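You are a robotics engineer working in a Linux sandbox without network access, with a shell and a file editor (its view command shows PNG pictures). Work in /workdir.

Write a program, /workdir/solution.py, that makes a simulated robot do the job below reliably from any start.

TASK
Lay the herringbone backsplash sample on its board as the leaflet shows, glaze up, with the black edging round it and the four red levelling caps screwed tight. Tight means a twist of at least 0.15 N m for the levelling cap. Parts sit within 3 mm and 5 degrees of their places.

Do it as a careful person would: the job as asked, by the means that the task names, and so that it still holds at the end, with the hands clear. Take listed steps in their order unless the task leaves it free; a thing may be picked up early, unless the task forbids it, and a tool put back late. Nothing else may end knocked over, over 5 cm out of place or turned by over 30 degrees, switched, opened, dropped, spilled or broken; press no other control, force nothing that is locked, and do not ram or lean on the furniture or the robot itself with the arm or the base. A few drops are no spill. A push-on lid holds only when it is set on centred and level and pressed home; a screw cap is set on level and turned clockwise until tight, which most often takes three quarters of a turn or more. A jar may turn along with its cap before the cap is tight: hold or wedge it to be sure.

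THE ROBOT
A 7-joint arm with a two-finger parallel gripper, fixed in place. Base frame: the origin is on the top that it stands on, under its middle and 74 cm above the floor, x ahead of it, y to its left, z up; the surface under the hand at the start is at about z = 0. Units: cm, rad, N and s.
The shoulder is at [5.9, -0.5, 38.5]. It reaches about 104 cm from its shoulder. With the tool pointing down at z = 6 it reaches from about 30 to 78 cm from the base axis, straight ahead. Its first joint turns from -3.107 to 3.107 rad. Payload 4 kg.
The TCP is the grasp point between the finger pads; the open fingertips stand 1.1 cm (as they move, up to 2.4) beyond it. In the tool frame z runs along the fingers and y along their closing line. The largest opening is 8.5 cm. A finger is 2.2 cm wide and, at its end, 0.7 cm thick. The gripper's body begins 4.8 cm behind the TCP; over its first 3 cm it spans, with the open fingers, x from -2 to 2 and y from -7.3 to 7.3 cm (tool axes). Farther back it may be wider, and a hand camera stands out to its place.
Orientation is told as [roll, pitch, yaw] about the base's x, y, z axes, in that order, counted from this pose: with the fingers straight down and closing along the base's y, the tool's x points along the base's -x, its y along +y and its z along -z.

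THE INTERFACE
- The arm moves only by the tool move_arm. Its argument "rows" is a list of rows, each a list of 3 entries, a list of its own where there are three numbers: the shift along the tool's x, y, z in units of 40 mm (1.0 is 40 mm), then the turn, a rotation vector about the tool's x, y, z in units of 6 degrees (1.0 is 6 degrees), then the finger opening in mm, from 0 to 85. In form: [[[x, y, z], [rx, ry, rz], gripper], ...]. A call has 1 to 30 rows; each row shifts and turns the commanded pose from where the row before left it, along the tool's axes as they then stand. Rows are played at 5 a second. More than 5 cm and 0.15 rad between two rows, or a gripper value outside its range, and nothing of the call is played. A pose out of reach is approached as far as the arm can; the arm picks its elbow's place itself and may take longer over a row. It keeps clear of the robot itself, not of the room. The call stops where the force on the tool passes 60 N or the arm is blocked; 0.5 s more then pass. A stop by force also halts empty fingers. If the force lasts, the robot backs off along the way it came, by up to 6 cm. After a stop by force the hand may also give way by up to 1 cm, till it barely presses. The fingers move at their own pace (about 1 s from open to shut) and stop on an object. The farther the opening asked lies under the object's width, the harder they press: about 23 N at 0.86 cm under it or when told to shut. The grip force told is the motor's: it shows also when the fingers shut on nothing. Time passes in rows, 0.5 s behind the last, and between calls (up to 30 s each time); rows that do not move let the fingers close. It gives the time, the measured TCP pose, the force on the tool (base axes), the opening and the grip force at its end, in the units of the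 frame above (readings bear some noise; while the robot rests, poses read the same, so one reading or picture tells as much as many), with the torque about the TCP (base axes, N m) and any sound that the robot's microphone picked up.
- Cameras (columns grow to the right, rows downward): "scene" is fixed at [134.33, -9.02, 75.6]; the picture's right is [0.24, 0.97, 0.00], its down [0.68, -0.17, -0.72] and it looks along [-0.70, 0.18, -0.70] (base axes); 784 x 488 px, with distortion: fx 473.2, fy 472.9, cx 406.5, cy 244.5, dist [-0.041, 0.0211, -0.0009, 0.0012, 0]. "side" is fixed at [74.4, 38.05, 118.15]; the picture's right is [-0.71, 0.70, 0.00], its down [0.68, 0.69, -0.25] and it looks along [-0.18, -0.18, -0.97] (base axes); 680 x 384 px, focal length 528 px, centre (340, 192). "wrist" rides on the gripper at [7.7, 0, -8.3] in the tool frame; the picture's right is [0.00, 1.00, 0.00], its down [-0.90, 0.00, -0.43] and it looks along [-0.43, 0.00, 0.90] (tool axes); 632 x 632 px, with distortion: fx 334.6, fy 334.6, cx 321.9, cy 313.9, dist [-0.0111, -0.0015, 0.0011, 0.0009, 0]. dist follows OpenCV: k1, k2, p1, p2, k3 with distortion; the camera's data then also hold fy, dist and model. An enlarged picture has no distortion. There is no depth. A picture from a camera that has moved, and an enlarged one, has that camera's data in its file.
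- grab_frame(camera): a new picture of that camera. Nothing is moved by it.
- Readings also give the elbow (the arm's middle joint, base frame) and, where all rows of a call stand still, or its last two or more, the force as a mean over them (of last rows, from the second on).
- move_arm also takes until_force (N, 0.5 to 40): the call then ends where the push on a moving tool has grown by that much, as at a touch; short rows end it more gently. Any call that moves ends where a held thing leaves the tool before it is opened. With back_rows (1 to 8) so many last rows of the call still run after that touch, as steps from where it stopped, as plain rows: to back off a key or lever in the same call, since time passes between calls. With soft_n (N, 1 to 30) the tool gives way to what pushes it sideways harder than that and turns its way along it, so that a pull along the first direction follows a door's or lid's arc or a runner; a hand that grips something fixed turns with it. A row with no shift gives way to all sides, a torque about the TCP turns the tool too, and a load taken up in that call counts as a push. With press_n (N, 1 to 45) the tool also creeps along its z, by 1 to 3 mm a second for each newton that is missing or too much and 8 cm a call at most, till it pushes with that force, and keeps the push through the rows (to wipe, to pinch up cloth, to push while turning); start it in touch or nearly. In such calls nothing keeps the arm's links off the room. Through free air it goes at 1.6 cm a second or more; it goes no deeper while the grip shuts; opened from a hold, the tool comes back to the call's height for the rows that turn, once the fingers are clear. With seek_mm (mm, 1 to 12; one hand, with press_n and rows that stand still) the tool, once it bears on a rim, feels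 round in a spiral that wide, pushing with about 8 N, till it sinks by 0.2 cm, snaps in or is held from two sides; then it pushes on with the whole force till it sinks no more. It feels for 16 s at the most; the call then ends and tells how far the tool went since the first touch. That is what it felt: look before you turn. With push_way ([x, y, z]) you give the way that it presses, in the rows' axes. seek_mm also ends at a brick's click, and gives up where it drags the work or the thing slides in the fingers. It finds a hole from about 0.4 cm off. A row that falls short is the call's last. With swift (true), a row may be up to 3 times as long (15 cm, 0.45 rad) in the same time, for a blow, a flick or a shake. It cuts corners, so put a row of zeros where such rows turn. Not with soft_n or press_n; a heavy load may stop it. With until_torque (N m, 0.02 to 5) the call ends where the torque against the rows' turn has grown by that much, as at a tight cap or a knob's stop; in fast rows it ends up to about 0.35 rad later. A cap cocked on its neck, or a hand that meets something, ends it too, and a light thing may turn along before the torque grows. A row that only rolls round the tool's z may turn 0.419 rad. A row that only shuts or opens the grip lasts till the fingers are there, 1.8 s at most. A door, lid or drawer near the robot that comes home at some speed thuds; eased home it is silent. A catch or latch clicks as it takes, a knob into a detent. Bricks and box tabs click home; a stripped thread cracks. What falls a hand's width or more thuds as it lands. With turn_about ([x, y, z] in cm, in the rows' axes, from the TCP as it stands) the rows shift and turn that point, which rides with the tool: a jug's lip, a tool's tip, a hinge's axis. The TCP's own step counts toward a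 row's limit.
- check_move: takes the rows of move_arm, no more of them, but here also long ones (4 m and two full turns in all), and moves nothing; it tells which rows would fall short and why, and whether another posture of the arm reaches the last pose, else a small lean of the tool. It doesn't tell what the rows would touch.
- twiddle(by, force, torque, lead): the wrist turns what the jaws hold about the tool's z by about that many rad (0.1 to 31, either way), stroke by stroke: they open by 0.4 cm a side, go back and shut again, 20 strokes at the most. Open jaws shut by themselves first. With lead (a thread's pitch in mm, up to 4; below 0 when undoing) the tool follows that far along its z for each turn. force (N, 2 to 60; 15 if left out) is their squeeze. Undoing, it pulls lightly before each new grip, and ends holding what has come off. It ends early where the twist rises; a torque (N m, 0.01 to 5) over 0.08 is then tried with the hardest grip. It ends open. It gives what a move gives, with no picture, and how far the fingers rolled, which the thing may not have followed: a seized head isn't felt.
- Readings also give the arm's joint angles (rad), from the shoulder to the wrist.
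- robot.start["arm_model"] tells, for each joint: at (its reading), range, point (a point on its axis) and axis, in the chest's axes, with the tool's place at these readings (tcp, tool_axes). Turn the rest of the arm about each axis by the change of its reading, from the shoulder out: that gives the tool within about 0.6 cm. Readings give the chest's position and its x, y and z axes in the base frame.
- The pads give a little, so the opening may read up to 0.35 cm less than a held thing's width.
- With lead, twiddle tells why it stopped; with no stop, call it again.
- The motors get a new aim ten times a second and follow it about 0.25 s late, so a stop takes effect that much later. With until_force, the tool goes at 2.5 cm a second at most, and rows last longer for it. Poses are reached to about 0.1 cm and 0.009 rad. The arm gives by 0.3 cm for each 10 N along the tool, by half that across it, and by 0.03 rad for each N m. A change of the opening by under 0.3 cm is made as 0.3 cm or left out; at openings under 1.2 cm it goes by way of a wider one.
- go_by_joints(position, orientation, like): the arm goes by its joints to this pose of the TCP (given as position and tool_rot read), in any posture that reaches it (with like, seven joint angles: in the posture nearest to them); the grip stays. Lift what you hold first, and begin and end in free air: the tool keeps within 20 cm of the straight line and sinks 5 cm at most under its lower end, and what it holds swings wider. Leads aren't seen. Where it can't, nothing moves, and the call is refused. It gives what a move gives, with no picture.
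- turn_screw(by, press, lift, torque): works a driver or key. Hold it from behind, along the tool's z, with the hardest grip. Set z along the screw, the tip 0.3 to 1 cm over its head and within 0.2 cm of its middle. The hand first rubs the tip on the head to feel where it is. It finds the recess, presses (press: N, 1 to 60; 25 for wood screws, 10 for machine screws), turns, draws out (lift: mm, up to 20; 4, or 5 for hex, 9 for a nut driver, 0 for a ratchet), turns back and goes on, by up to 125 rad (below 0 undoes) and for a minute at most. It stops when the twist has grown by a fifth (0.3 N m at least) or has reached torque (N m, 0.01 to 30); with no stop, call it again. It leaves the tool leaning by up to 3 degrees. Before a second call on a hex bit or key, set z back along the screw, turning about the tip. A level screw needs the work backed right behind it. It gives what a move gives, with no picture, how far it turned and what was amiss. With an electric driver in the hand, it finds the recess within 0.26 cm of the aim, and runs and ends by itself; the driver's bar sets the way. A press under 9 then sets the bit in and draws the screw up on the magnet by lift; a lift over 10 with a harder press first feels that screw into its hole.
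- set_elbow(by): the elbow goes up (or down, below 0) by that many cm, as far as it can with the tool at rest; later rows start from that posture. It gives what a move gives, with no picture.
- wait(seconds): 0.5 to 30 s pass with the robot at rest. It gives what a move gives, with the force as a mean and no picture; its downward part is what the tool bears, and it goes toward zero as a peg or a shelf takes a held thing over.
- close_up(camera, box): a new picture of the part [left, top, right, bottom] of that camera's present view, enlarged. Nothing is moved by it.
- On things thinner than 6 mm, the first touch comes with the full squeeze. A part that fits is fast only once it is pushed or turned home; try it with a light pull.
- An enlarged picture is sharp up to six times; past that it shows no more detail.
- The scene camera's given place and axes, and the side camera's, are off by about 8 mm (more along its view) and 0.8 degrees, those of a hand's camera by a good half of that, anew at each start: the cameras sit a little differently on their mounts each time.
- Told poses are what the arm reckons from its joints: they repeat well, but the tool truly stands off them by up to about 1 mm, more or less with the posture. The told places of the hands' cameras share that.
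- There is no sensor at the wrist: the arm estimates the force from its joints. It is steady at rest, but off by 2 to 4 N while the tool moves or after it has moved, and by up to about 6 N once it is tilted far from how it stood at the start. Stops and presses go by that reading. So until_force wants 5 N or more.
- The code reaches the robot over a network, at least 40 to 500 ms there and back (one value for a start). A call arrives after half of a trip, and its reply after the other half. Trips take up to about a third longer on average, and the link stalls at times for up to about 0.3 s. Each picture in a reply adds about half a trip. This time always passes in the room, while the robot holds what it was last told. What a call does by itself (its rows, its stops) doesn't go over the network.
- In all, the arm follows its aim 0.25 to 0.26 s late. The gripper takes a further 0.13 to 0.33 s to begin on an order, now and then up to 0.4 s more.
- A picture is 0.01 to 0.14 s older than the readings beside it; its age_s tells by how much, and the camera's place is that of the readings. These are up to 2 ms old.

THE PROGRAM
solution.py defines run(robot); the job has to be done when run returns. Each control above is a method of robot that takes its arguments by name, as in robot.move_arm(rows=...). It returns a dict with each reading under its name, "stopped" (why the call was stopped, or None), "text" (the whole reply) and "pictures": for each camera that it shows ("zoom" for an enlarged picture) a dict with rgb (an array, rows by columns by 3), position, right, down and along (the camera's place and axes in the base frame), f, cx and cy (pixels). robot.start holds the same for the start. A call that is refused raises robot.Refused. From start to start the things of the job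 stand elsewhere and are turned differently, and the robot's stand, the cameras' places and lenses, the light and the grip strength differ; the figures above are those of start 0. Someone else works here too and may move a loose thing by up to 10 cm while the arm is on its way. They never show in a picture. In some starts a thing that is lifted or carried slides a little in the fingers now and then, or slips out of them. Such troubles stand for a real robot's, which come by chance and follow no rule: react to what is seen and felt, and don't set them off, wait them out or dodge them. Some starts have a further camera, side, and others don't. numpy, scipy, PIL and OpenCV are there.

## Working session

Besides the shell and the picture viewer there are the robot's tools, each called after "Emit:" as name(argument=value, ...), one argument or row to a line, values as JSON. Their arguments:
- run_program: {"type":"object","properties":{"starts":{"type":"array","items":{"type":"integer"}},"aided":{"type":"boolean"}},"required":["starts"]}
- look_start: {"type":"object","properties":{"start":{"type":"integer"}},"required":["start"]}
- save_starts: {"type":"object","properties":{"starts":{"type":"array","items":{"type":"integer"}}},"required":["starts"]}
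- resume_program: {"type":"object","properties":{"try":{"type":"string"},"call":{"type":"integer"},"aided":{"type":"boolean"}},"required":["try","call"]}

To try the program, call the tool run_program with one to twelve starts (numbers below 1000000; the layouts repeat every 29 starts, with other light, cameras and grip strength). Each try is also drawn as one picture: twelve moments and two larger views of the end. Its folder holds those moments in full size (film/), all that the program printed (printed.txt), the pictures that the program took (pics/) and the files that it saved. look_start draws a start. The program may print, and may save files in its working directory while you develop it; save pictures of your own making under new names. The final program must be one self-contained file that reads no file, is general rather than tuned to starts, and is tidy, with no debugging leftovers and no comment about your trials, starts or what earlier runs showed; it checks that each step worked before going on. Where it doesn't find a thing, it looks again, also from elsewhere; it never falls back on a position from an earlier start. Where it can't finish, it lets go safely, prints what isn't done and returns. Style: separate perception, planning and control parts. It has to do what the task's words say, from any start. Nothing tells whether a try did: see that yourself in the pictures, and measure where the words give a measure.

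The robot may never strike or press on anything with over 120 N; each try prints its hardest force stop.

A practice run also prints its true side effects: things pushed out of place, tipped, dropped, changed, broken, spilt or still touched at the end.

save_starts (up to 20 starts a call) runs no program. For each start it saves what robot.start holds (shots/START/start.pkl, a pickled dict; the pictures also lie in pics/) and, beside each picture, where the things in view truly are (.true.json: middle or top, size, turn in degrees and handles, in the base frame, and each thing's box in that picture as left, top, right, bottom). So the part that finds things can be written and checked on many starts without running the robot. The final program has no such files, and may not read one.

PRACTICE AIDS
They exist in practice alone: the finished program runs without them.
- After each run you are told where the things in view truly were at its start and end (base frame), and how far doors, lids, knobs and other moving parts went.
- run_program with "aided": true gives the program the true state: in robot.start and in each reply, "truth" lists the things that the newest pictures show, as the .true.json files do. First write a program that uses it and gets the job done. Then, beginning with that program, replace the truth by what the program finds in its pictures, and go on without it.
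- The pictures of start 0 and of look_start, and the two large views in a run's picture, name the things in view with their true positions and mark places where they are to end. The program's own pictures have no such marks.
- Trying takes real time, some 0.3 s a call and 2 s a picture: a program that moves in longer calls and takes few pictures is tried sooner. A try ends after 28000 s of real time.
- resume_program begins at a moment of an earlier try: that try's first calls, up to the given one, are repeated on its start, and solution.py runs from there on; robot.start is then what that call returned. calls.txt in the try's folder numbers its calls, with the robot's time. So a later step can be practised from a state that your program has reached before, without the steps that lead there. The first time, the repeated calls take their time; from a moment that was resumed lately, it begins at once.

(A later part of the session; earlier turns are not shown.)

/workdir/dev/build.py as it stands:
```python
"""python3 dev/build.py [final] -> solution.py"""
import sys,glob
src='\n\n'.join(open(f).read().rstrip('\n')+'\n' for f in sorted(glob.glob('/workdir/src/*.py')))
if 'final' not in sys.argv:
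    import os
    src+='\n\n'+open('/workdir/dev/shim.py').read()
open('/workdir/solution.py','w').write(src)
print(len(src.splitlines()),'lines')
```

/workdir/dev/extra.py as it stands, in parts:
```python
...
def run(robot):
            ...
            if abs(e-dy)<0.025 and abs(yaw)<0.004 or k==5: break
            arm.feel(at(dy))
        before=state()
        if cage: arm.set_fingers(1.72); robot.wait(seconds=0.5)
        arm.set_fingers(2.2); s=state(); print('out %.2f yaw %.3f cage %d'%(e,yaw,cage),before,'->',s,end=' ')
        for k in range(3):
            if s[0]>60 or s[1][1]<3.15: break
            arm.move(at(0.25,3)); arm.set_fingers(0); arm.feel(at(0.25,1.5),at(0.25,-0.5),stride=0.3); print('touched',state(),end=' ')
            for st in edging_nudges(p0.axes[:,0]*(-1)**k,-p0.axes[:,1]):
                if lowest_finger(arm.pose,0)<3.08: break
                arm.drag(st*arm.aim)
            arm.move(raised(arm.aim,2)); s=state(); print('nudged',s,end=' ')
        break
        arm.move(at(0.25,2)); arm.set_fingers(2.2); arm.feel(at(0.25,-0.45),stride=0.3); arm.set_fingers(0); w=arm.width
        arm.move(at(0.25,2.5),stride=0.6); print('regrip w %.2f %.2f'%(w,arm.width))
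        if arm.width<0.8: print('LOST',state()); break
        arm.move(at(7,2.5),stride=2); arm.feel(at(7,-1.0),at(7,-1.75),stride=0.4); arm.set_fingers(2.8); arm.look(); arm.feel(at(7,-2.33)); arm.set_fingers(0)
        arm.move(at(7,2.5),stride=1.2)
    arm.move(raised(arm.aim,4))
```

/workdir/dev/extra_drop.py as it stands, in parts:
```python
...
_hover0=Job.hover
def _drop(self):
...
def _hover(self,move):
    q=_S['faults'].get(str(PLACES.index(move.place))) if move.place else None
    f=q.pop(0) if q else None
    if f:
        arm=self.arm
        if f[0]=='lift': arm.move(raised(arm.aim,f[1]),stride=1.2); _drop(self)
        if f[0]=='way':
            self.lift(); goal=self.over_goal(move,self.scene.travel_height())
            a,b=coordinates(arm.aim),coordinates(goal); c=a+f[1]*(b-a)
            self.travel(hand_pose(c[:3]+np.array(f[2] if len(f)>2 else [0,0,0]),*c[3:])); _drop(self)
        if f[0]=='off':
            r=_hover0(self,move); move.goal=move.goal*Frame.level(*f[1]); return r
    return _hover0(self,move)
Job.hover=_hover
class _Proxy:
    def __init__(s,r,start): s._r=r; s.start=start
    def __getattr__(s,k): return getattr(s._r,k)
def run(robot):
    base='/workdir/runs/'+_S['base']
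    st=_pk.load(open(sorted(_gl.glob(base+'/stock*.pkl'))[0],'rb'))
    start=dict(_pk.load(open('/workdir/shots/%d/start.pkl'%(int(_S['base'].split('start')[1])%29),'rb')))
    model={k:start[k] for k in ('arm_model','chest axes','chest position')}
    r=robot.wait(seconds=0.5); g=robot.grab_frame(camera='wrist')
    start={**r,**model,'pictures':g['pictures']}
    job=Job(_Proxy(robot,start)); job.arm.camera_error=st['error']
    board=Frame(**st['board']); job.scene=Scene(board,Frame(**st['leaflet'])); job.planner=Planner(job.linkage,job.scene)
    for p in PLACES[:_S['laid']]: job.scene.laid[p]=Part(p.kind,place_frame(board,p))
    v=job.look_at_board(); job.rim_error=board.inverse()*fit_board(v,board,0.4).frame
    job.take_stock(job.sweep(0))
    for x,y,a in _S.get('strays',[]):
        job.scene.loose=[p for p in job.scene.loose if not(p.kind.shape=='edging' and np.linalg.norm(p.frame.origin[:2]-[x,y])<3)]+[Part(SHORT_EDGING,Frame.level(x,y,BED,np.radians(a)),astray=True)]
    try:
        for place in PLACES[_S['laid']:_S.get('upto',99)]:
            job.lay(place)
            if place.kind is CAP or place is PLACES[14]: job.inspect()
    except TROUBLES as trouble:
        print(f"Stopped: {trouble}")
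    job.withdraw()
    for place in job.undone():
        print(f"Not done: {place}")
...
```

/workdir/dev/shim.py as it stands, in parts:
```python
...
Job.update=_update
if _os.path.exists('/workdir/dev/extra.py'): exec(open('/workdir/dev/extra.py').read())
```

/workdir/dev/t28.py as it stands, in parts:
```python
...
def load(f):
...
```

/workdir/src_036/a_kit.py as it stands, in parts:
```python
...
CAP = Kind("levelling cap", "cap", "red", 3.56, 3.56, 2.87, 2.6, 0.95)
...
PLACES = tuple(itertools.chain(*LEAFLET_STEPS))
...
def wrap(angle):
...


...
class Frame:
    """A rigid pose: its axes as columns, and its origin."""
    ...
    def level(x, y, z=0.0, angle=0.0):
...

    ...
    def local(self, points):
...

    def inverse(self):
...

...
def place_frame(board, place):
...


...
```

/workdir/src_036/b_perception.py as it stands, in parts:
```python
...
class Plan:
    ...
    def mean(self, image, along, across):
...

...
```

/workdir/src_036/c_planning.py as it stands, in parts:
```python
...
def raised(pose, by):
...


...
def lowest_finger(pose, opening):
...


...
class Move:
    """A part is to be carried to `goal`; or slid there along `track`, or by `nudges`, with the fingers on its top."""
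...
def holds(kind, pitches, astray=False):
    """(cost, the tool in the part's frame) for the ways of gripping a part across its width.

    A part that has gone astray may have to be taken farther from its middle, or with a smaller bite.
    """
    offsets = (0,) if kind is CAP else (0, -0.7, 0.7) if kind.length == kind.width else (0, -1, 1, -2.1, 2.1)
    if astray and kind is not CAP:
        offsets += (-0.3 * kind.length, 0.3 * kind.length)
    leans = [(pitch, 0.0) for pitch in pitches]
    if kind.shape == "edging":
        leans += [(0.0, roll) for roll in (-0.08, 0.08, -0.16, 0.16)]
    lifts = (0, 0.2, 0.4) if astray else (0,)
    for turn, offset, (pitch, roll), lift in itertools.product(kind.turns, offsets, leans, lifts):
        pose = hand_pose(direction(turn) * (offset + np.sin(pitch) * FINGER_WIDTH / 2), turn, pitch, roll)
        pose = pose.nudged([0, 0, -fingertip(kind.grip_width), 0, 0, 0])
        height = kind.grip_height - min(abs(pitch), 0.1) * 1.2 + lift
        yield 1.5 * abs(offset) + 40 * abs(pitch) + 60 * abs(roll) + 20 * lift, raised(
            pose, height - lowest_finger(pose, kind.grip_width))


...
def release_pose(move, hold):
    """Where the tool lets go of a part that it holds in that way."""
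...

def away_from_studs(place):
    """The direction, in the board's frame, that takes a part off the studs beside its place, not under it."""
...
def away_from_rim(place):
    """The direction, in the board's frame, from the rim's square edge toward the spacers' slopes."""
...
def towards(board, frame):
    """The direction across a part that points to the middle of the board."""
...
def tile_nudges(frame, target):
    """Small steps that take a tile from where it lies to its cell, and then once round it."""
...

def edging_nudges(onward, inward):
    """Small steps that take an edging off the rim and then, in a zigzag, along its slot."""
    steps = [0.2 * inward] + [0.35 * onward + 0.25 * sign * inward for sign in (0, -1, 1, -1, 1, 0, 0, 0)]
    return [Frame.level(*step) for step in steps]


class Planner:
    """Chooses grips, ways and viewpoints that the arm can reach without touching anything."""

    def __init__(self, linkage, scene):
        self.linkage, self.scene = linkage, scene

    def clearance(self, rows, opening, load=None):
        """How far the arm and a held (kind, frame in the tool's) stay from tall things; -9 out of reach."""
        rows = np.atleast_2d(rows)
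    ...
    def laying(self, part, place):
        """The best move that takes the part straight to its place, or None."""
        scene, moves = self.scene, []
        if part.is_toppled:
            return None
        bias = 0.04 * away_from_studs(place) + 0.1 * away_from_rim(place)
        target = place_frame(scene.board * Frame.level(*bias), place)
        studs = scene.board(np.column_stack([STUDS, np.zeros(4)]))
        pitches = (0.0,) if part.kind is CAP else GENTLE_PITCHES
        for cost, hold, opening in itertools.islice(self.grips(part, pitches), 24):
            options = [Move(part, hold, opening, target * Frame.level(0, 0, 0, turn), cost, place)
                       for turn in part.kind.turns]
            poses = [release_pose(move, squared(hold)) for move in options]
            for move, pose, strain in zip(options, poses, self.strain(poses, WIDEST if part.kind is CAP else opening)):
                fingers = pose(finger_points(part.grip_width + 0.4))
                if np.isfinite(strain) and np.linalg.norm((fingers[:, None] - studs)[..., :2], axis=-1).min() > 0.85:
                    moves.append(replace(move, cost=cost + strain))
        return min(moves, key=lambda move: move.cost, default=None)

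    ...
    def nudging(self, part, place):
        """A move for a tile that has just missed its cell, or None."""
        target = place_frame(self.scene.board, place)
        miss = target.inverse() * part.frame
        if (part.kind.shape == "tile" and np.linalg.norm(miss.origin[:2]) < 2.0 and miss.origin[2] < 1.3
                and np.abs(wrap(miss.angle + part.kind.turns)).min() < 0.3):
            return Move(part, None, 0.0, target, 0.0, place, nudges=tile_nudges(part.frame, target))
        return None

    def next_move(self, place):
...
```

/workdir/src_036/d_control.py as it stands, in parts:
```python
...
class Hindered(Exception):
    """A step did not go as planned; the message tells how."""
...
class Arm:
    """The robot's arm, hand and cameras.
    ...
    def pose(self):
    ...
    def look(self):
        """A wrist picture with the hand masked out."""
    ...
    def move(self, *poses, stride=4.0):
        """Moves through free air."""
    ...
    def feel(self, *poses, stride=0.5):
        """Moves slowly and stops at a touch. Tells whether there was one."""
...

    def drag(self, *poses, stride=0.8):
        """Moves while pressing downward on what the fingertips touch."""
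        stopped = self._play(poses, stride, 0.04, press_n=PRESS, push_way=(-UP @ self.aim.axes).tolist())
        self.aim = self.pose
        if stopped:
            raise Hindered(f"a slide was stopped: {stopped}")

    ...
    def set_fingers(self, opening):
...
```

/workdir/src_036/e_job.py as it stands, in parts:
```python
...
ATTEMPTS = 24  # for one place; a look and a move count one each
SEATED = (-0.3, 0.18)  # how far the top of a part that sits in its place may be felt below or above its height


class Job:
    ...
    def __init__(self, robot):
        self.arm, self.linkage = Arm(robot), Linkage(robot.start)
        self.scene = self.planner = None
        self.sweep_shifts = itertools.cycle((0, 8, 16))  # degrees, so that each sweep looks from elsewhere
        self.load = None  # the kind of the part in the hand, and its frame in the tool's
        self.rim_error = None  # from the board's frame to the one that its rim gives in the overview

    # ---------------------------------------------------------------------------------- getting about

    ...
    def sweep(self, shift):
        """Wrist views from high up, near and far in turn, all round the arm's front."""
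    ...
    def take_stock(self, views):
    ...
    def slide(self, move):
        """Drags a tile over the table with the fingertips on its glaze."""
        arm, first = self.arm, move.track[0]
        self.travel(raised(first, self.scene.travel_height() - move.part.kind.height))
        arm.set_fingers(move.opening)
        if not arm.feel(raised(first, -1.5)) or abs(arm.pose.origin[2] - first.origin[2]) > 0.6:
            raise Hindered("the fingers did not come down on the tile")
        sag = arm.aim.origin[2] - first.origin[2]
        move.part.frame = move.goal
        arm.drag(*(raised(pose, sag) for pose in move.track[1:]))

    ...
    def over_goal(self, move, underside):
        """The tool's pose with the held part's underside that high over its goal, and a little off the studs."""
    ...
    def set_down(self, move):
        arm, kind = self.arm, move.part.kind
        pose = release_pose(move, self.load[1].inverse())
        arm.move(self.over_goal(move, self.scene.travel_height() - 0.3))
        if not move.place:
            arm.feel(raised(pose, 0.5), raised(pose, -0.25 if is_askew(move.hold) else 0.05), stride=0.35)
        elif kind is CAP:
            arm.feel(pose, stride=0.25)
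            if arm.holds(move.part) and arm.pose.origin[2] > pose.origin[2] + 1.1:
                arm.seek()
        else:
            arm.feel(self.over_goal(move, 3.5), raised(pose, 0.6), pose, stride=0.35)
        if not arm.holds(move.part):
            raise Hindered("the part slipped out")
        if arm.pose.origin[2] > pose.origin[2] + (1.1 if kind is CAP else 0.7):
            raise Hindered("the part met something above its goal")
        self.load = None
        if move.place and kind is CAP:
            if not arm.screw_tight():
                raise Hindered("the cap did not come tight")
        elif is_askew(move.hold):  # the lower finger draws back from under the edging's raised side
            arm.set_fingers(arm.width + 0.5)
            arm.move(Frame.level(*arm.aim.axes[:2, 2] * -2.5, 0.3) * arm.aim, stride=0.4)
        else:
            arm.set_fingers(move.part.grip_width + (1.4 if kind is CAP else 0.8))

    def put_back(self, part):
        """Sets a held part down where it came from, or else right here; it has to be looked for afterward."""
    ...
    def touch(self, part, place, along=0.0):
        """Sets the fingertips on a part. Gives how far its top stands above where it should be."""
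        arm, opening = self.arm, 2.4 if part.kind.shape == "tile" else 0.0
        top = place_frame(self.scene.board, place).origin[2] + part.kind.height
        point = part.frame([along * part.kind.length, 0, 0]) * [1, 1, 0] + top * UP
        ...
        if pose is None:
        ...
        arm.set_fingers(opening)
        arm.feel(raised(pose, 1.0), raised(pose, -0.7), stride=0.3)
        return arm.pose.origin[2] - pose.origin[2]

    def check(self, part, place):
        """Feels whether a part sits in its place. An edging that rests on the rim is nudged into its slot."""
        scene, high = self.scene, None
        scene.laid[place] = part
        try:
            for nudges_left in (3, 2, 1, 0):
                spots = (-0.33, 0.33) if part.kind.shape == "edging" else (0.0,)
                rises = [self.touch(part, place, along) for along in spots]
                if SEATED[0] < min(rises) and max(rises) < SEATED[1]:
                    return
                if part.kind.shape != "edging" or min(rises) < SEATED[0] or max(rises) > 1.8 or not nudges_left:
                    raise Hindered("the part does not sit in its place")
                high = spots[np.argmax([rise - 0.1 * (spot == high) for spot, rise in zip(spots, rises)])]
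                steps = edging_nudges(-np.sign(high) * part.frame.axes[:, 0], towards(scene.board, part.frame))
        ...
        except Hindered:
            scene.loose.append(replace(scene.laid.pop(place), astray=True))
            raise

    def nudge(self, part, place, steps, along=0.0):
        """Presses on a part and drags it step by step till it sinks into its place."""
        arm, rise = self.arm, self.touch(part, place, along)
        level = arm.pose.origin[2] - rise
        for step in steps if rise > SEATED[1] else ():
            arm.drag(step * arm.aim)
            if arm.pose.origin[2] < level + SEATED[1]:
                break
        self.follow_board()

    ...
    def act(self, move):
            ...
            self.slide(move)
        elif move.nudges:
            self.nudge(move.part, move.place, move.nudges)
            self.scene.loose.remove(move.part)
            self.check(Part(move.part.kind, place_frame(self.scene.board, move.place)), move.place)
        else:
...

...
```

```bash
cd /workdir; grep -c NUDGE runs/0{17,18,19,23}_*/log.txt | tr '\n' ' '; echo; python3 - <<'E'
import re
p='src/c_planning.py'; s=open(p).read()
s=s.replace("""        bias = 0.04 * away_from_studs(place) + 0.1 * away_from_rim(place)
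""","""        bias = 0.04 * away_from_studs(place) + (0.1 if part.kind.shape == "tile" else 0.05) * away_from_rim(place)
""")
open(p,'w').write(s)
p='src/d_control.py'; s=open(p).read()
s=s.replace('''    def drag(self, *poses, stride=0.8):
''','''    def settle(self, pose, points):
        """Corrects the pose till these points, which ride with the tool, stand where they should in plan.

        Every move ends a little off, and a picture's place tells best by how much.
        """
        for _ in range(6):
            self.look()
            if np.abs(pose.local(self.aim(points)) - points)[:, :2].max() < 0.07 or self.feel(pose):
                return

    def drag(self, *poses, stride=0.8):
''')
open(p,'w').write(s)
p='src/e_job.py'; s=open(p).read()
s=s.replace('''        else:
            arm.feel(self.over_goal(move, 3.5), raised(pose, 0.6), pose, stride=0.35)
        if not arm.holds''','''        else:
            touched = arm.feel(self.over_goal(move, 3.5), raised(pose, 0.6), pose, stride=0.35)
            if kind.shape == "edging" and not touched:
                arm.settle(pose, self.load[1](np.outer((-0.5, 0.5), (kind.length, 0, 0))))
        if not arm.holds''')
s=s.replace('''        else:
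            arm.set_fingers(move.part.grip_width + (1.4 if kind is CAP else 0.8))
''','''        else:
            if move.place and kind.shape == "edging":  # the fingers keep it from rolling over as it drops
                arm.set_fingers(kind.width + 0.32)
            arm.set_fingers(move.part.grip_width + (1.4 if kind is CAP else 0.8))
''')
s=s.replace("for nudges_left in (3, 2, 1, 0):","for nudges_left in range(NUDGES, -1, -1):")
s=s.replace("SEATED = (","NUDGES = 6  # rounds for one edging\nSEATED = (")
open(p,'w').write(s)
E
diff -r src src_036; echo '{"trials":[[-0.07,1],[0.43,1]]}' > dev/scan.json; python3 dev/build.py
```

```text
runs/017_start2031/log.txt:1 runs/017_start2040/log.txt:2 runs/017_start2052/log.txt:2 runs/017_start2055/log.txt:1 runs/018_start2902/log.txt:0 runs/018_start2903/log.txt:0 runs/018_start2904/log.txt:1 runs/018_start2905/log.txt:1 runs/018_start2906/log.txt:0 runs/018_start2907/log.txt:0 runs/019_start2908/log.txt:0 runs/019_start2909/log.txt:0 runs/019_start2910/log.txt:0 runs/019_start2911/log.txt:0 runs/019_start2912/log.txt:0 runs/019_start2933/log.txt:0 runs/023_start2913/log.txt:0 runs/023_start2914/log.txt:0 runs/023_start2915/log.txt:0 runs/023_start2916/log.txt:0 runs/023_start2917/log.txt:3 runs/023_start2918/log.txt:0 runs/023_start2919/log.txt:1 runs/023_start2920/log.txt:0 
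diff -r src/c_planning.py src_036/c_planning.py
386c386
<         bias = 0.04 * away_from_studs(place) + (0.1 if part.kind.shape == "tile" else 0.05) * away_from_rim(place)
---
>         bias = 0.04 * away_from_studs(place) + 0.1 * away_from_rim(place)
diff -r src/d_control.py src_036/d_control.py
124,133d123
<     def settle(self, pose, points):
<         """Corrects the pose till these points, which ride with the tool, stand where they should in plan.
< 
<         Every move ends a little off, and a picture's place tells best by how much.
<         """
<         for _ in range(6):
<             self.look()
<             if np.abs(pose.local(self.aim(points)) - points)[:, :2].max() < 0.07 or self.feel(pose):
<                 return
< 
diff -r src/e_job.py src_036/e_job.py
10d9
< NUDGES = 6  # rounds for one edging
316,318c315
<             touched = arm.feel(self.over_goal(move, 3.5), raised(pose, 0.6), pose, stride=0.35)
<             if kind.shape == "edging" and not touched:
<                 arm.settle(pose, self.load[1](np.outer((-0.5, 0.5), (kind.length, 0, 0))))
---
>             arm.feel(self.over_goal(move, 3.5), raised(pose, 0.6), pose, stride=0.35)
331,332d327
<             if move.place and kind.shape == "edging":  # the fingers keep it from rolling over as it drops
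<                 arm.set_fingers(kind.width + 0.32)
369c364
<             for nudges_left in range(NUDGES, -1, -1):
---
>             for nudges_left in (3, 2, 1, 0):
2441 lines
```

Emit:
resume_program(
  try="036_start2901",
  call=398,
  aided=true,
)

```text
start 2901: the program ran to its end; ended at 785 s after 43 calls; force stops 0; side effects: none; picture: runs/046_start2901/film.png
truly, at the start (base frame, cm): tile sample board middle [55.8, 21.4, 2.1], turned 139.0 degrees; white half tile middle [28.9, 65.1, 0.5], turned 120.0 degrees; white tile middle [83.5, 16.3, 0.5], turned -143.0 degrees; white tile middle [97.7, 2.1, 0.5], turned 47.0 degrees; white tile middle [77.4, 7.4, 0.5], turned 134.0 degrees; white tile middle [86.0, -1.4, 0.5], turned 136.0 degrees; white half tile middle [46.1, 42.1, 0.5], turned 140.0 degrees; green tile middle [71.5, -0.3, 0.5], turned 120.0 degrees; green half tile middle [40.0, 35.7, 0.5], turned 126.0 degrees; green tile middle [83.0, -11.2, 0.5], turned 120.0 degrees; green tile middle [61.6, -14.9, 0.5], turned -98.0 degrees; green half tile middle [32.8, 31.2, 0.5], turned 105.0 degrees; green tile middle [71.4, -24.1, 0.5], turned -84.0 degrees; short black edging middle [26.4, 40.9, 0.8], turned 140.0 degrees; short black edging middle [29.8, 50.8, 0.8], turned 135.0 degrees; long black edging middle [26.7, 54.0, 0.8], turned 135.0 degrees
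truly, at the end (base frame, cm): tile sample board middle [55.8, 21.4, 2.1], turned 139.0 degrees; white half tile middle [51.1, 16.0, 2.1], turned 139.0 degrees; white tile middle [56.9, 14.4, 2.1], turned -131.0 degrees; white tile middle [48.3, 29.2, 2.1], turned 49.0 degrees; white tile middle [64.5, 15.0, 2.1], turned -131.0 degrees; white tile middle [55.9, 29.7, 2.1], turned -131.0 degrees; white half tile middle [61.8, 28.2, 2.1], turned 138.0 degrees; green tile middle [67.9, 22.8, 2.1], turned 139.0 degrees; green half tile middle [53.6, 35.4, 2.1], turned 138.0 degrees; green tile middle [45.0, 21.3, 2.1], turned 139.0 degrees; green tile middle [52.6, 21.8, 2.1], turned -41.0 degrees; green half tile middle [59.2, 8.9, 2.1], turned 139.0 degrees; green tile middle [60.2, 22.4, 2.1], turned -41.0 degrees; short black edging middle [67.0, 12.3, 2.4], turned 139.0 degrees; short black edging middle [29.8, 50.8, 0.8], turned 135.0 degrees; long black edging middle [48.6, 13.3, 2.4], turned 49.0 degrees
out -0.06 yaw -0.000 cage 1 (0, [2.2, 3.8]) -> (31, [1.6, 3.6]) touched (31, [1.6, 3.6]) nudged (28, [1.6, 3.6]) touched (28, [1.6, 3.6]) nudged (0, [1.6, 3.1])
```

Emit:
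resume_program(
  try="036_start2901",
  call=398,
  aided=true,
)

```text
start 2901: the program ran to its end; ended at 803 s after 62 calls; force stops 0; side effects: none; picture: runs/047_start2901/film.png
truly, at the start (base frame, cm): tile sample board middle [55.8, 21.4, 2.1], turned 139.0 degrees; white half tile middle [28.9, 65.1, 0.5], turned 120.0 degrees; white tile middle [83.5, 16.3, 0.5], turned -143.0 degrees; white tile middle [97.7, 2.1, 0.5], turned 47.0 degrees; white tile middle [77.4, 7.4, 0.5], turned 134.0 degrees; white tile middle [86.0, -1.4, 0.5], turned 136.0 degrees; white half tile middle [46.1, 42.1, 0.5], turned 140.0 degrees; green tile middle [71.5, -0.3, 0.5], turned 120.0 degrees; green half tile middle [40.0, 35.7, 0.5], turned 126.0 degrees; green tile middle [83.0, -11.2, 0.5], turned 120.0 degrees; green tile middle [61.6, -14.9, 0.5], turned -98.0 degrees; green half tile middle [32.8, 31.2, 0.5], turned 105.0 degrees; green tile middle [71.4, -24.1, 0.5], turned -84.0 degrees; short black edging middle [26.4, 40.9, 0.8], turned 140.0 degrees; short black edging middle [29.8, 50.8, 0.8], turned 135.0 degrees; long black edging middle [26.7, 54.0, 0.8], turned 135.0 degrees
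truly, at the end (base frame, cm): tile sample board middle [55.8, 21.4, 2.1], turned 139.0 degrees; white half tile middle [51.1, 16.0, 2.1], turned 139.0 degrees; white tile middle [56.9, 14.5, 2.1], turned -131.0 degrees; white tile middle [48.3, 29.2, 2.1], turned 49.0 degrees; white tile middle [64.5, 15.0, 2.1], turned -131.0 degrees; white tile middle [55.9, 29.7, 2.1], turned -131.0 degrees; white half tile middle [61.8, 28.2, 2.1], turned 138.0 degrees; green tile middle [67.9, 22.8, 2.1], turned 139.0 degrees; green half tile middle [53.6, 35.4, 2.1], turned 138.0 degrees; green tile middle [45.0, 21.3, 2.1], turned 139.0 degrees; green tile middle [52.6, 21.8, 2.1], turned -41.0 degrees; green half tile middle [59.2, 8.9, 2.1], turned 139.0 degrees; green tile middle [60.2, 22.4, 2.1], turned -41.0 degrees; short black edging middle [67.1, 12.6, 2.6], turned 139.0 degrees; short black edging middle [29.8, 50.8, 0.8], turned 135.0 degrees; long black edging middle [48.6, 13.3, 2.4], turned 49.0 degrees
out 0.41 yaw 0.000 cage 1 (0, [2.2, 3.8]) -> (34, [1.6, 3.6]) touched (33, [1.6, 3.6]) nudged (31, [1.6, 3.6]) touched (31, [1.6, 3.6]) nudged (28, [1.6, 3.6]) touched (28, [1.6, 3.6]) nudged (27, [1.6, 3.6])
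```

```bash
cd /workdir; python3 - <<'E'
p='src/c_planning.py'; s=open(p).read()
old=s[s.index("def edging_nudges"):s.index("class Planner:")]
new='''def edging_nudges(onward, inward):
    """Small steps that take an edging off the rim, in a zigzag along its slot, and then to and fro till it sinks."""
    steps = [0.2 * inward] + [0.35 * onward + 0.25 * sign * inward for sign in (0, -1, 1, -1, 1, 0, 0, 0)]
    steps += [-0.2 * inward] + [-0.7 * onward, 0.7 * onward] * 4
    return [Frame.level(*step) for step in steps]


'''
s=s.replace(old,new); open(p,'w').write(s)
p='dev/extra.py'; s=open(p).read()
s=s.replace("for st in edging_nudges(p0.axes[:,0]*(-1)**k,-p0.axes[:,1]):\n                if lowest_finger(arm.pose,0)<3.08: break","for st in edging_nudges(p0.axes[:,0]*(-1)**k,-p0.axes[:,1]):\n                print('%.2f'%lowest_finger(arm.pose,0),end=' ')\n                if lowest_finger(arm.pose,0)<3.08: break")
open(p,'w').write(s)
E
echo '{"trials":[[0.43,1],[-0.07,1]]}' > dev/scan.json; python3 dev/build.py
```

```text
2442 lines
```

Emit:
resume_program(
  try="036_start2901",
  call=398,
  aided=true,
)

```text
start 2901: the program ran to its end; ended at 794 s after 52 calls; force stops 0; side effects: none; picture: runs/048_start2901/film.png
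truly, at the start (base frame, cm): tile sample board middle [55.8, 21.4, 2.1], turned 139.0 degrees; white half tile middle [28.9, 65.1, 0.5], turned 120.0 degrees; white tile middle [83.5, 16.3, 0.5], turned -143.0 degrees; white tile middle [97.7, 2.1, 0.5], turned 47.0 degrees; white tile middle [77.4, 7.4, 0.5], turned 134.0 degrees; white tile middle [86.0, -1.4, 0.5], turned 136.0 degrees; white half tile middle [46.1, 42.1, 0.5], turned 140.0 degrees; green tile middle [71.5, -0.3, 0.5], turned 120.0 degrees; green half tile middle [40.0, 35.7, 0.5], turned 126.0 degrees; green tile middle [83.0, -11.2, 0.5], turned 120.0 degrees; green tile middle [61.6, -14.9, 0.5], turned -98.0 degrees; green half tile middle [32.8, 31.2, 0.5], turned 105.0 degrees; green tile middle [71.4, -24.1, 0.5], turned -84.0 degrees; short black edging middle [26.4, 40.9, 0.8], turned 140.0 degrees; short black edging middle [29.8, 50.8, 0.8], turned 135.0 degrees; long black edging middle [26.7, 54.0, 0.8], turned 135.0 degrees
truly, at the end (base frame, cm): tile sample board middle [55.8, 21.4, 2.1], turned 139.0 degrees; white half tile middle [51.1, 16.0, 2.1], turned 139.0 degrees; white tile middle [56.9, 14.4, 2.1], turned -131.0 degrees; white tile middle [48.3, 29.2, 2.1], turned 49.0 degrees; white tile middle [64.5, 15.0, 2.1], turned -131.0 degrees; white tile middle [55.9, 29.7, 2.1], turned -131.0 degrees; white half tile middle [61.8, 28.2, 2.1], turned 138.0 degrees; green tile middle [67.9, 22.8, 2.1], turned 139.0 degrees; green half tile middle [53.6, 35.4, 2.1], turned 138.0 degrees; green tile middle [45.0, 21.3, 2.1], turned 139.0 degrees; green tile middle [52.6, 21.8, 2.1], turned -41.0 degrees; green half tile middle [59.2, 8.9, 2.1], turned 139.0 degrees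; green tile middle [60.2, 22.4, 2.1], turned -41.0 degrees; short black edging middle [67.1, 12.5, 2.4], turned 139.0 degrees; short black edging middle [29.8, 50.8, 0.8], turned 135.0 degrees; long black edging middle [48.6, 13.3, 2.4], turned 49.0 degrees
out 0.44 yaw -0.000 cage 1 (0, [2.2, 3.8]) -> (32, [1.6, 3.6]) touched (30, [1.6, 3.6]) 3.19 3.18 3.17 3.20 3.18 3.19 3.17 3.17 3.18 3.16 3.16 3.18 3.18 3.15 3.16 3.16 3.15 3.16 nudged (27, [1.6, 3.6]) touched (27, [1.6, 3.6]) 3.19 3.20 3.20 3.16 3.18 3.18 3.14 3.17 3.17 3.13 3.09 2.95 nudged (0, [1.6, 3.1])
```

Emit:
resume_program(
  try="036_start2901",
  call=398,
  aided=true,
)

```text
start 2901: the program ran to its end; ended at 773 s after 32 calls; force stops 0; side effects: none; picture: runs/049_start2901/film.png
truly, at the start (base frame, cm): tile sample board middle [55.8, 21.4, 2.1], turned 139.0 degrees; white half tile middle [28.9, 65.1, 0.5], turned 120.0 degrees; white tile middle [83.5, 16.3, 0.5], turned -143.0 degrees; white tile middle [97.7, 2.1, 0.5], turned 47.0 degrees; white tile middle [77.4, 7.4, 0.5], turned 134.0 degrees; white tile middle [86.0, -1.4, 0.5], turned 136.0 degrees; white half tile middle [46.1, 42.1, 0.5], turned 140.0 degrees; green tile middle [71.5, -0.3, 0.5], turned 120.0 degrees; green half tile middle [40.0, 35.7, 0.5], turned 126.0 degrees; green tile middle [83.0, -11.2, 0.5], turned 120.0 degrees; green tile middle [61.6, -14.9, 0.5], turned -98.0 degrees; green half tile middle [32.8, 31.2, 0.5], turned 105.0 degrees; green tile middle [71.4, -24.1, 0.5], turned -84.0 degrees; short black edging middle [26.4, 40.9, 0.8], turned 140.0 degrees; short black edging middle [29.8, 50.8, 0.8], turned 135.0 degrees; long black edging middle [26.7, 54.0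, 0.8], turned 135.0 degrees
truly, at the end (base frame, cm): tile sample board middle [55.8, 21.4, 2.1], turned 139.0 degrees; white half tile middle [51.1, 16.0, 2.1], turned 139.0 degrees; white tile middle [56.9, 14.4, 2.1], turned -131.0 degrees; white tile middle [48.3, 29.2, 2.1], turned 49.0 degrees; white tile middle [64.5, 15.0, 2.1], turned -131.0 degrees; white tile middle [55.9, 29.7, 2.1], turned -131.0 degrees; white half tile middle [61.8, 28.2, 2.1], turned 138.0 degrees; green tile middle [67.9, 22.8, 2.1], turned 139.0 degrees; green half tile middle [53.6, 35.4, 2.1], turned 138.0 degrees; green tile middle [45.0, 21.3, 2.1], turned 139.0 degrees; green tile middle [52.6, 21.8, 2.1], turned -41.0 degrees; green half tile middle [59.2, 8.9, 2.1], turned 139.0 degrees; green tile middle [60.2, 22.4, 2.1], turned -41.0 degrees; short black edging middle [67.1, 12.3, 2.4], turned 139.0 degrees; short black edging middle [29.8, 50.8, 0.8], turned 135.0 degrees; long black edging middle [48.6, 13.3, 2.4], turned 49.0 degrees
out -0.06 yaw -0.000 cage 1 (0, [2.2, 3.8]) -> (31, [1.6, 3.6]) touched (31, [1.6, 3.6]) 3.21 3.18 3.19 3.20 3.18 3.19 3.17 3.16 3.16 3.17 3.16 3.16 3.15 2.92 nudged (0, [1.6, 3.1])
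```

```bash
cd /workdir; cat > dev/t41.py <<'E'
import glob,re,os,sys,numpy as np
A={'tile':[],'edging':[],'cap':[]}
for d in sorted(glob.glob('/workdir/runs/*')):
    run=os.path.basename(d)
    if run[:3] not in sys.argv[1:]: continue
    R={'tile':[],'edging':[],'cap':[]}; k=None
    for l in open(d+'/log.txt'):
        if '> touch' in l: k='cap' if 'cap' in l else 'edging' if 'edging' in l else 'tile'
        if '= touch' in l: R[k].append(float(l.split('->')[1].split()[0]))
    m=np.median(R['tile'])
    for k in R: A[k]+=[x-m for x in R[k]]
    print(run,'%.2f'%m,'first',np.round(np.array(R['tile'][:3])-m,2).tolist(),'caps',np.round(np.array(R['cap'])-m,2).tolist())
for k in A:
    a=np.array(A[k]); h,e=np.histogram(np.clip(a,-.199,.399),np.arange(-.2,.41,.025)); print(k,' '.join('%.3f:%d'%(x,n) for x,n in zip(e,h) if n))
E
python3 dev/t41.py 017 018 019 023
```

```text
017_start2031 -0.09 first [-0.01, 0.0, -0.01] caps [0.02, 0.02, -0.01]
017_start2040 0.03 first [0.0, 0.36, 0.39] caps [0.03, 0.02, 0.01, 0.01]
017_start2052 0.04 first [0.0, 0.02, 0.46] caps [0.01, 0.0, 0.02, 0.02]
017_start2055 -0.02 first [0.02, -0.01, -0.02] caps [-0.02, 0.01, 0.02, 0.03]
018_start2902 -0.00 first [0.0, 0.01, 0.0] caps [0.01, 0.02, 0.01, 0.01]
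018_start2903 -0.01 first [0.0, 0.02, -0.01] caps [0.03, 0.03, 0.01, 0.01]
018_start2904 0.03 first [-0.01, 0.01, -0.01] caps []
018_start2905 0.01 first [-0.02, -0.0, -0.0] caps [0.02, 0.02, 0.02, 0.02]
018_start2906 0.01 first [0.0, 0.01, 0.02] caps [0.02, 0.01, 0.02, 0.01]
018_start2907 0.02 first [0.0, -0.02, 0.0] caps [-0.01, 0.02, 0.0, 0.0]
019_start2908 -0.00 first [-0.01, -0.02, -0.01] caps [0.0, 0.0, 0.03, 0.01]
019_start2909 -0.01 first [-0.01, 0.0, -0.03] caps [0.02, 0.01, 0.01, -0.01]
019_start2910 0.03 first [0.03, 0.0, 0.01] caps [0.02, 0.01, 0.0, 0.01]
019_start2911 0.01 first [-0.02, 0.0, -0.01] caps [0.01, 0.02, 0.0, 0.01]
019_start2912 0.02 first [0.0, -0.01, 0.01] caps [0.01, -0.01, 0.02, 0.01]
019_start2933 -0.02 first [-0.01, 0.0, -0.02] caps [0.03, 0.02, 0.0, 0.01]
023_start2913 0.07 first [0.0, 0.02, 0.0] caps [0.01, 0.02, 0.01, 0.03]
023_start2914 -0.02 first [0.01, -0.01, -0.02] caps [0.01, 0.03, 0.01, 0.03]
023_start2915 -0.01 first [0.0, 0.01, -0.03] caps [0.0, 0.04, 0.03, 0.02]
023_start2916 -0.02 first [0.01, 0.01, -0.02] caps [0.01, 0.0, 0.0, -0.01]
023_start2917 -0.00 first [0.0, -0.02, -0.02] caps [0.02, 0.02, 0.0, 0.01]
023_start2918 0.04 first [-0.0, 0.01, -0.0] caps [0.02, 0.02, 0.02, 0.01]
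023_start2919 -0.00 first [0.0, -0.01, -0.01] caps [0.02, 0.02, -0.01, 0.01]
023_start2920 0.02 first [0.01, 0.0, 0.02] caps [0.03, -0.01, 0.02, 0.02]
tile -0.050:9 -0.025:98 -0.000:174 0.025:10 0.300:1 0.325:2 0.350:3 0.375:11
edging -0.150:3 -0.125:1 -0.075:9 -0.050:74 -0.025:51 -0.000:6 0.050:2 0.075:5 0.100:6 0.150:1 0.175:4 0.200:11 0.225:3 0.275:2 0.375:26
cap -0.025:8 -0.000:66 0.025:17
```

```bash
cd /workdir && python3 - <<'E'
p='src/e_job.py'; s=open(p).read()
def rep(a,b):
    global s
    assert s.count(a)==1,(s.count(a),a); s=s.replace(a,b)
rep('''SEATED = (-0.3, 0.18)  # how far the top of a part that sits in its place may be felt below or above its height
''','''# How far below and above its height the top of a seated part may be felt. An edging on its side is 0.1 lower.
SEATED = {"tile": (-0.3, 0.18), "edging": (-0.09, 0.08), "cap": (-0.3, 0.18)}
''')
rep('''        self.rim_error = None  # from the board's frame to the one that its rim gives in the overview
''','''        self.rim_error = None  # from the board's frame to the one that its rim gives in the overview
        self.touch_errors = [0.0]  # how much too high the arm reckoned the top of each seated tile
''')
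rep('''        arm.set_fingers(move.opening)
        arm.feel(pose)
''','''        arm.set_fingers(move.opening)
        arm.feel(raised(pose, np.median(self.touch_errors) if part.astray else 0))
''')
rep('''            touched = arm.feel(self.over_goal(move, 3.5), raised(pose, 0.6), pose, stride=0.35)
            if kind.shape == "edging" and not touched:
                arm.settle(pose, self.load[1](np.outer((-0.5, 0.5), (kind.length, 0, 0))))
''','''            touched = arm.feel(self.over_goal(move, 3.5), raised(pose, 0.6), pose, stride=0.35)
            if kind.shape == "edging" and not touched:
                arm.settle(pose, self.load[1](np.outer((-0.5, 0.5), (kind.length, 0, 0))))
''')
rep('''        return arm.pose.origin[2] - pose.origin[2]

    def check(self, part, place):
        """Feels whether a part sits in its place. An edging that rests on the rim is nudged into its slot."""
        scene, high = self.scene, None
        scene.laid[place] = part
        try:
            for nudges_left in range(NUDGES, -1, -1):
                spots = (-0.33, 0.33) if part.kind.shape == "edging" else (0.0,)
                rises = [self.touch(part, place, along) for along in spots]
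                if SEATED[0] < min(rises) and max(rises) < SEATED[1]:
                    return
                if part.kind.shape != "edging" or min(rises) < SEATED[0] or max(rises) > 1.8 or not nudges_left:
                    raise Hindered("the part does not sit in its place")
''','''        return arm.pose.origin[2] - pose.origin[2] - np.median(self.touch_errors)

    def check(self, part, place):
        """Feels whether a part sits in its place. An edging that rests on the rim or tilts is nudged into its slot."""
        scene, shape, high = self.scene, part.kind.shape, None
        (lowest, highest), spots = SEATED[shape], (-0.33, 0.33) if shape == "edging" else (0.0,)
        scene.laid[place] = part
        try:
            for nudges_left in range(NUDGES, -1, -1):
                rises = [self.touch(part, place, along) for along in spots]
                if lowest < np.mean(rises) and max(rises) < highest:
                    if shape == "tile":
                        self.touch_errors.append(rises[0] + np.median(self.touch_errors))
                    return
                if shape != "edging" or np.mean(rises) <= lowest or max(rises) > 1.8 or not nudges_left:
                    raise Hindered("the part does not sit in its place")
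''')
rep('''            scene.loose.append(replace(scene.laid.pop(place), astray=True))
''','''            scene.loose.append(replace(scene.laid.pop(place), astray=True, failures=int(shape == "edging")))
''')
rep('''        arm, rise = self.arm, self.touch(part, place, along)
        level = arm.pose.origin[2] - rise
        for step in steps if rise > SEATED[1] else ():
            arm.drag(step * arm.aim)
            if arm.pose.origin[2] < level + SEATED[1]:
                break
''','''        arm, rise = self.arm, self.touch(part, place, along)
        seated = arm.pose.origin[2] - rise + SEATED[part.kind.shape][1]
        for step in steps:
            if arm.pose.origin[2] < seated:
                break
            arm.drag(step * arm.aim)
''')
rep('''        elif move.nudges:
            self.nudge(move.part, move.place, move.nudges)
            self.scene.loose.remove(move.part)
''','''        elif move.hold is None:
            if move.nudges:
                self.nudge(move.part, move.place, move.nudges)
            self.scene.loose.remove(move.part)
''')
open(p,'w').write(s)
p='src/c_planning.py'; s=open(p).read()
rep('''        """A move for a tile that has just missed its cell, or None."""
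        target = place_frame(self.scene.board, place)
        miss = target.inverse() * part.frame
        if (part.kind.shape == "tile" and np.linalg.norm(miss.origin[:2]) < 2.0 and miss.origin[2] < 1.3
                and np.abs(wrap(miss.angle + part.kind.turns)).min() < 0.3):
            return Move(part, None, 0.0, target, 0.0, place, nudges=tile_nudges(part.frame, target))
        return None
''','''        """A move for a tile that has just missed its cell, or an edging that has fallen on its slot; or None."""
        target = place_frame(self.scene.board, place)
        miss = target.inverse() * part.frame
        turn, (x, y, z) = np.abs(wrap(miss.angle + part.kind.turns)).min(), miss.origin
        if part.kind.shape == "tile" and np.hypot(x, y) < 2.0 and z < 1.3 and turn < 0.3:
            return Move(part, None, 0.0, target, 0.0, place, nudges=tile_nudges(part.frame, target))
        if part.kind.shape == "edging" and not part.failures and abs(x) < 2 and abs(y) < 0.5 and z < 0.6 and turn < 0.04:
            return Move(part, None, 0.0, target, 0.0, place)
        return None
''')
rep('''    lifts = (0, 0.2, 0.4) if astray else (0,)
''','''    lifts = (0,) if not astray else (0, 0.2, 0.4, 0.66) if kind.shape == "edging" else (0, 0.2, 0.4)
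''')
open(p,'w').write(s)
E
grep -n "def find_stray" -A64 src/b_perception.py | head -70; grep -n "first_pose\|\.nudges\|SEATED" src/*.py; cat dev/scenario.json; grep -h -B3 "slipped out\|left the tool" runs/0{17,18,19,23}_*/log.txt | grep "^ *!" | sort | uniq -c
```

```text
473:def find_stray(views, kind, near, known, board):
474-    """The frame of a part that may lean or lie on other things, within some 12 cm of a point; or None.
475-
476-    The finder is run on planes at several heights and leans, and what it finds is tried in all views.
477-    """
478-    if kind is CAP:
479-        return find_stray_cap(views, near, known, board)
480-
481-    def is_known(view, frame):
482-        return any(looks_same(view, Part(kind, frame), other) for other in known)
483-
484-    leans = [np.zeros(3)] + [0.22 * direction(way) for way in np.arange(6) * np.pi / 3 if kind.shape == "tile"]
485-    best, least = None, 0.5
486-    for view, height, lean in itertools.product(views, (0.0, 1.1, 2.3), leans):
487-        plane, seen_from_plane = Frame.level(*near[:2], height).nudged([0, 0, 0, *lean]), copy.copy(view)
488-        seen_from_plane.camera = plane.inverse() * view.camera
489-        for part in FINDERS[kind.shape](seen_from_plane, centre=(0, 0), radius=13 + kind.length / 2):
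490-            frame = plane * part.frame
491-            if part.kind.length != kind.length or is_known(view, frame):
492-                continue
493-            if is_propped(kind, frame, known, board):
494-                frame = fit_in_space([view, *views], kind, frame)
495-            elif height or lean.any():
496-                continue
497-            if heights(kind, frame).min() < -0.6 or is_known(view, frame):
498-                continue
499-            colours = [tile_colour(other, kind, frame) for other in views]
500-            if kind.shape == "tile" and ("green" in colours) != (kind.colour == "green"):
501-                continue
502-            score = np.mean([fit_resting(other, kind, frame, 0.1).support for other in views])
503-            score -= 0.01 * np.linalg.norm((frame.origin - near)[:2])
504-            if score > least:
505-                best, least = frame, score
506-    return best
507-
508-
509-def is_propped(kind, frame, known, board):
510-    """Whether a part reaches over the board or over a known part, so that it need not lie flat on the table."""
511-    shares = np.linspace(-0.5, 0.5, 15)
512-    under = frame(box_corners(shares * kind.length, shares * kind.width, (0,)))
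513-    gap = np.min([board_distance(board, under)] + [part_distance(part, under) for part in known])
514-    return gap < (-0.2 if kind.shape == "edging" else 0.3)
515-
516-
517-def looks_same(view, one, other):
518-    """Whether a part would be covered, in a view, by another of its size or by a longer edging."""
519-    spare = (other.kind.length - one.kind.length) / 2
520-    if spare < 0 or (spare and not one.kind.shape == other.kind.shape == "edging"):
521-        return False
522-    along = np.clip(other.frame.local(one.frame.origin)[0], -spare, spare)
523-    pixels, depths = view.project([one.frame(UP * one.kind.height), other.frame([along, 0, other.kind.height])])
524-    shift = np.linalg.norm(pixels[0] - pixels[1]) * depths[0] / view.focal[0]
525-    return shift < 0.8 and np.abs(wrap(one.frame.angle - other.frame.angle + one.kind.turns)).min() < 0.1
526-
527-
528-def settled(kind, frame):
529-    """A stray's frame without the lean and the height above the table that are too small to be real."""
530-    if frame.lean > (0.2 if kind is CAP else 0.35 / kind.length):
531-        return frame
532-    x, y, z = frame(UP * kind.height / 2) - UP * kind.height / 2
533-    return Frame.level(x, y, z if z > 0.5 else 0.0, frame.angle)
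534-
535-
536:def find_stray_cap(views, near, known, board):
537-    """A cap in any attitude, by matching its silhouette with the red in the views. Its frame's y is level."""
538-    solids, patches = cap_solids(), []
539-    for view in views:
540-        view = view.without(*(part.frame(solid * 1.1) for part in known if part.kind is CAP for solid in solids))
541-        count, labels, stats, middles = cv2.connectedComponentsWithStats(
542-            (is_red(shades(view.rgb)) & (view.open > 0)).astype(np.uint8))
src/c_planning.py:185:    def first_pose(self):
src/e_job.py:12:SEATED = {"tile": (-0.3, 0.18), "edging": (-0.09, 0.08), "cap": (-0.3, 0.18)}
src/e_job.py:248:        arm, part, pose = self.arm, move.part, move.first_pose
src/e_job.py:369:        (lowest, highest), spots = SEATED[shape], (-0.33, 0.33) if shape == "edging" else (0.0,)
src/e_job.py:390:        seated = arm.pose.origin[2] - rise + SEATED[part.kind.shape][1]
src/e_job.py:414:            if move.nudges:
src/e_job.py:415:                self.nudge(move.part, move.place, move.nudges)
src/e_job.py:447:                    measured += [move.part] * self.measure(move.part, move.first_pose)
{"base": "019_start2908", "laid": 12, "upto": 15, "strays": [], "faults": {"12": [["lift", 4.5], ["way", 0.5]], "13": [["way", 0.85]], "14": [["way", 1.0, [1.0, 1.0, 0]]]}, "rolls": [], "attempts": 16}      2   ! hover a move was stopped: stopped in row 10: the held thing left the tool; the commanded pose is now the measured one
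      1   ! hover a move was stopped: stopped in row 11: the held thing left the tool; the commanded pose is now the measured one
      1   ! hover a move was stopped: stopped in row 1: the held thing left the tool; the commanded pose is now the measured one
      1   ! hover a move was stopped: stopped in row 4: the held thing left the tool; the commanded pose is now the measured one
      8   ! hover a move was stopped: stopped in row 5: the held thing left the tool; the commanded pose is now the measured one
      1   ! hover a move was stopped: stopped in row 6: the held thing left the tool; the commanded pose is now the measured one
      1   ! hover a move was stopped: stopped in row 8: the held thing left the tool; the commanded pose is now the measured one
      2   ! set_down the part slipped out
      2  ! carry a move was stopped: stopped in row 10: the held thing left the tool; the commanded pose is now the measured one
      1  ! carry a move was stopped: stopped in row 11: the held thing left the tool; the commanded pose is now the measured one
      1  ! carry a move was stopped: stopped in row 1: the held thing left the tool; the commanded pose is now the measured one
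      1  ! carry a move was stopped: stopped in row 4: the held thing left the tool; the commanded pose is now the measured one
      8  ! carry a move was stopped: stopped in row 5: the held thing left the tool; the commanded pose is now the measured one
      1  ! carry a move was stopped: stopped in row 6: the held thing left the tool; the commanded pose is now the measured one
      1  ! carry a move was stopped: stopped in row 8: the held thing left the tool; the commanded pose is now the measured one
      2  ! carry the part slipped out
```

```bash
cd /workdir; python3 - <<'E'
p='dev/extra_drop.py'; s=open(p).read()
s=s.replace("""        if f[0]=='off':""","""        if f[0]=='in':
            r=_hover0(self,move); move.goal=Frame.level(*f[1]*towards(self.scene.board,move.goal))*move.goal; _nocage[0]=True; return r
        if f[0]=='late':
            r=_hover0(self,move); arm.feel(raised(release_pose(move,self.load[1].inverse()),f[1])); _drop(self)
        if f[0]=='off':""")
s=s.replace("Job.hover=_hover\n","""Job.hover=_hover
_nocage=[False]; _sf0=Arm.set_fingers
def _sf(self,o):
    if _nocage[0] and abs(o-1.72)<1e-6: _nocage[0]=False; return
    _sf0(self,o)
Arm.set_fingers=_sf
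""")
s=s.replace("    job.take_stock(job.sweep(0))\n","    for p in PLACES[:3]: job.check(job.scene.laid[p],p)\n    job.take_stock(job.sweep(0))\n")
open(p,'w').write(s)
E
cp dev/extra_drop.py dev/extra.py; echo '{"base": "019_start2908", "laid": 12, "upto": 15, "strays": [], "faults": {"12": [["late", 0.3]], "13": [["in", 0.24]], "14": [["way", 1.0]]}, "rolls": [], "attempts": 14}' > dev/scenario.json; python3 dev/build.py; cat dev/brief.py | head -30
```

```text
2449 lines
"""condensed log of runs"""
import sys,re
for run in [a for a in sys.argv[1:] if a[0]!="-"]:
    L=open(f'/workdir/runs/{run}/log.txt').read().split('\n'); out=[]; n='0'; t='0'; last=None
    for l in L:
        s=l.strip(); m=re.match(r'#(\d+) \w+ t(\d+)',s)
        if m: n,t=m[1],m[2]
        if s.startswith('> lay'): out.append('\n#%s t%s %s:'%(n,t,re.sub(r' on the board|levelling ','',s[6:]).strip()))
        elif s.startswith('> slide'): out.append('S')
        elif s.startswith('> carry'): out.append('L' if ' LAY ' in s else 'M')
        elif s.startswith('> nudge'): out.append('NUDGE#'+n)
        elif s.startswith('> sweep'): out.append('SWEEP')
        elif s.startswith('> trace'): out.append('TRACE#'+n)
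        elif s.startswith('> put_back'): out.append('PUTBACK')
        elif s.startswith('= touch'): out.append(s.split('->')[1].strip()[:5])
        elif s.startswith('= twist'): out.append('tw'+s.split('->')[1].strip()[:4])
        elif s.startswith('!'):
            msg=s.split(' ',2)[2]
            if msg!=last: out.append('!#%s[%s]'%(n,msg[:70]))
            last=msg; continue
        elif s.startswith(('gone','new','moved')) and (s[0]!='m'): out.append('{'+s.split('|')[0]+')}')
        elif s.startswith('= is_in_place') and s.endswith('False'): out.append('DOUBT(%s)'%s[14:].split('|')[0])
        elif s.startswith('= board_is_at') and s.endswith('False'): out.append('BOARD?')
        elif s.startswith('= find_stray'): out.append('stray'+s.split('->')[1])
        elif s.startswith('= calibrate'): out.append('cal'+s.split('->')[1])
        elif 'left the tool' in s: out.append('SLIP#'+n)
        if s.startswith('>'): last=None
    txt=' '.join(out)
    rows=txt.split('\n')
    if '-a' not in sys.argv: rows=[r for i,r in enumerate(rows) if i==0 or not re.fullmatch(r'#\d+ t\d+ [^:]*: ([SM] )*L( -?0\.[01]\d*)+ ?',r)]
```

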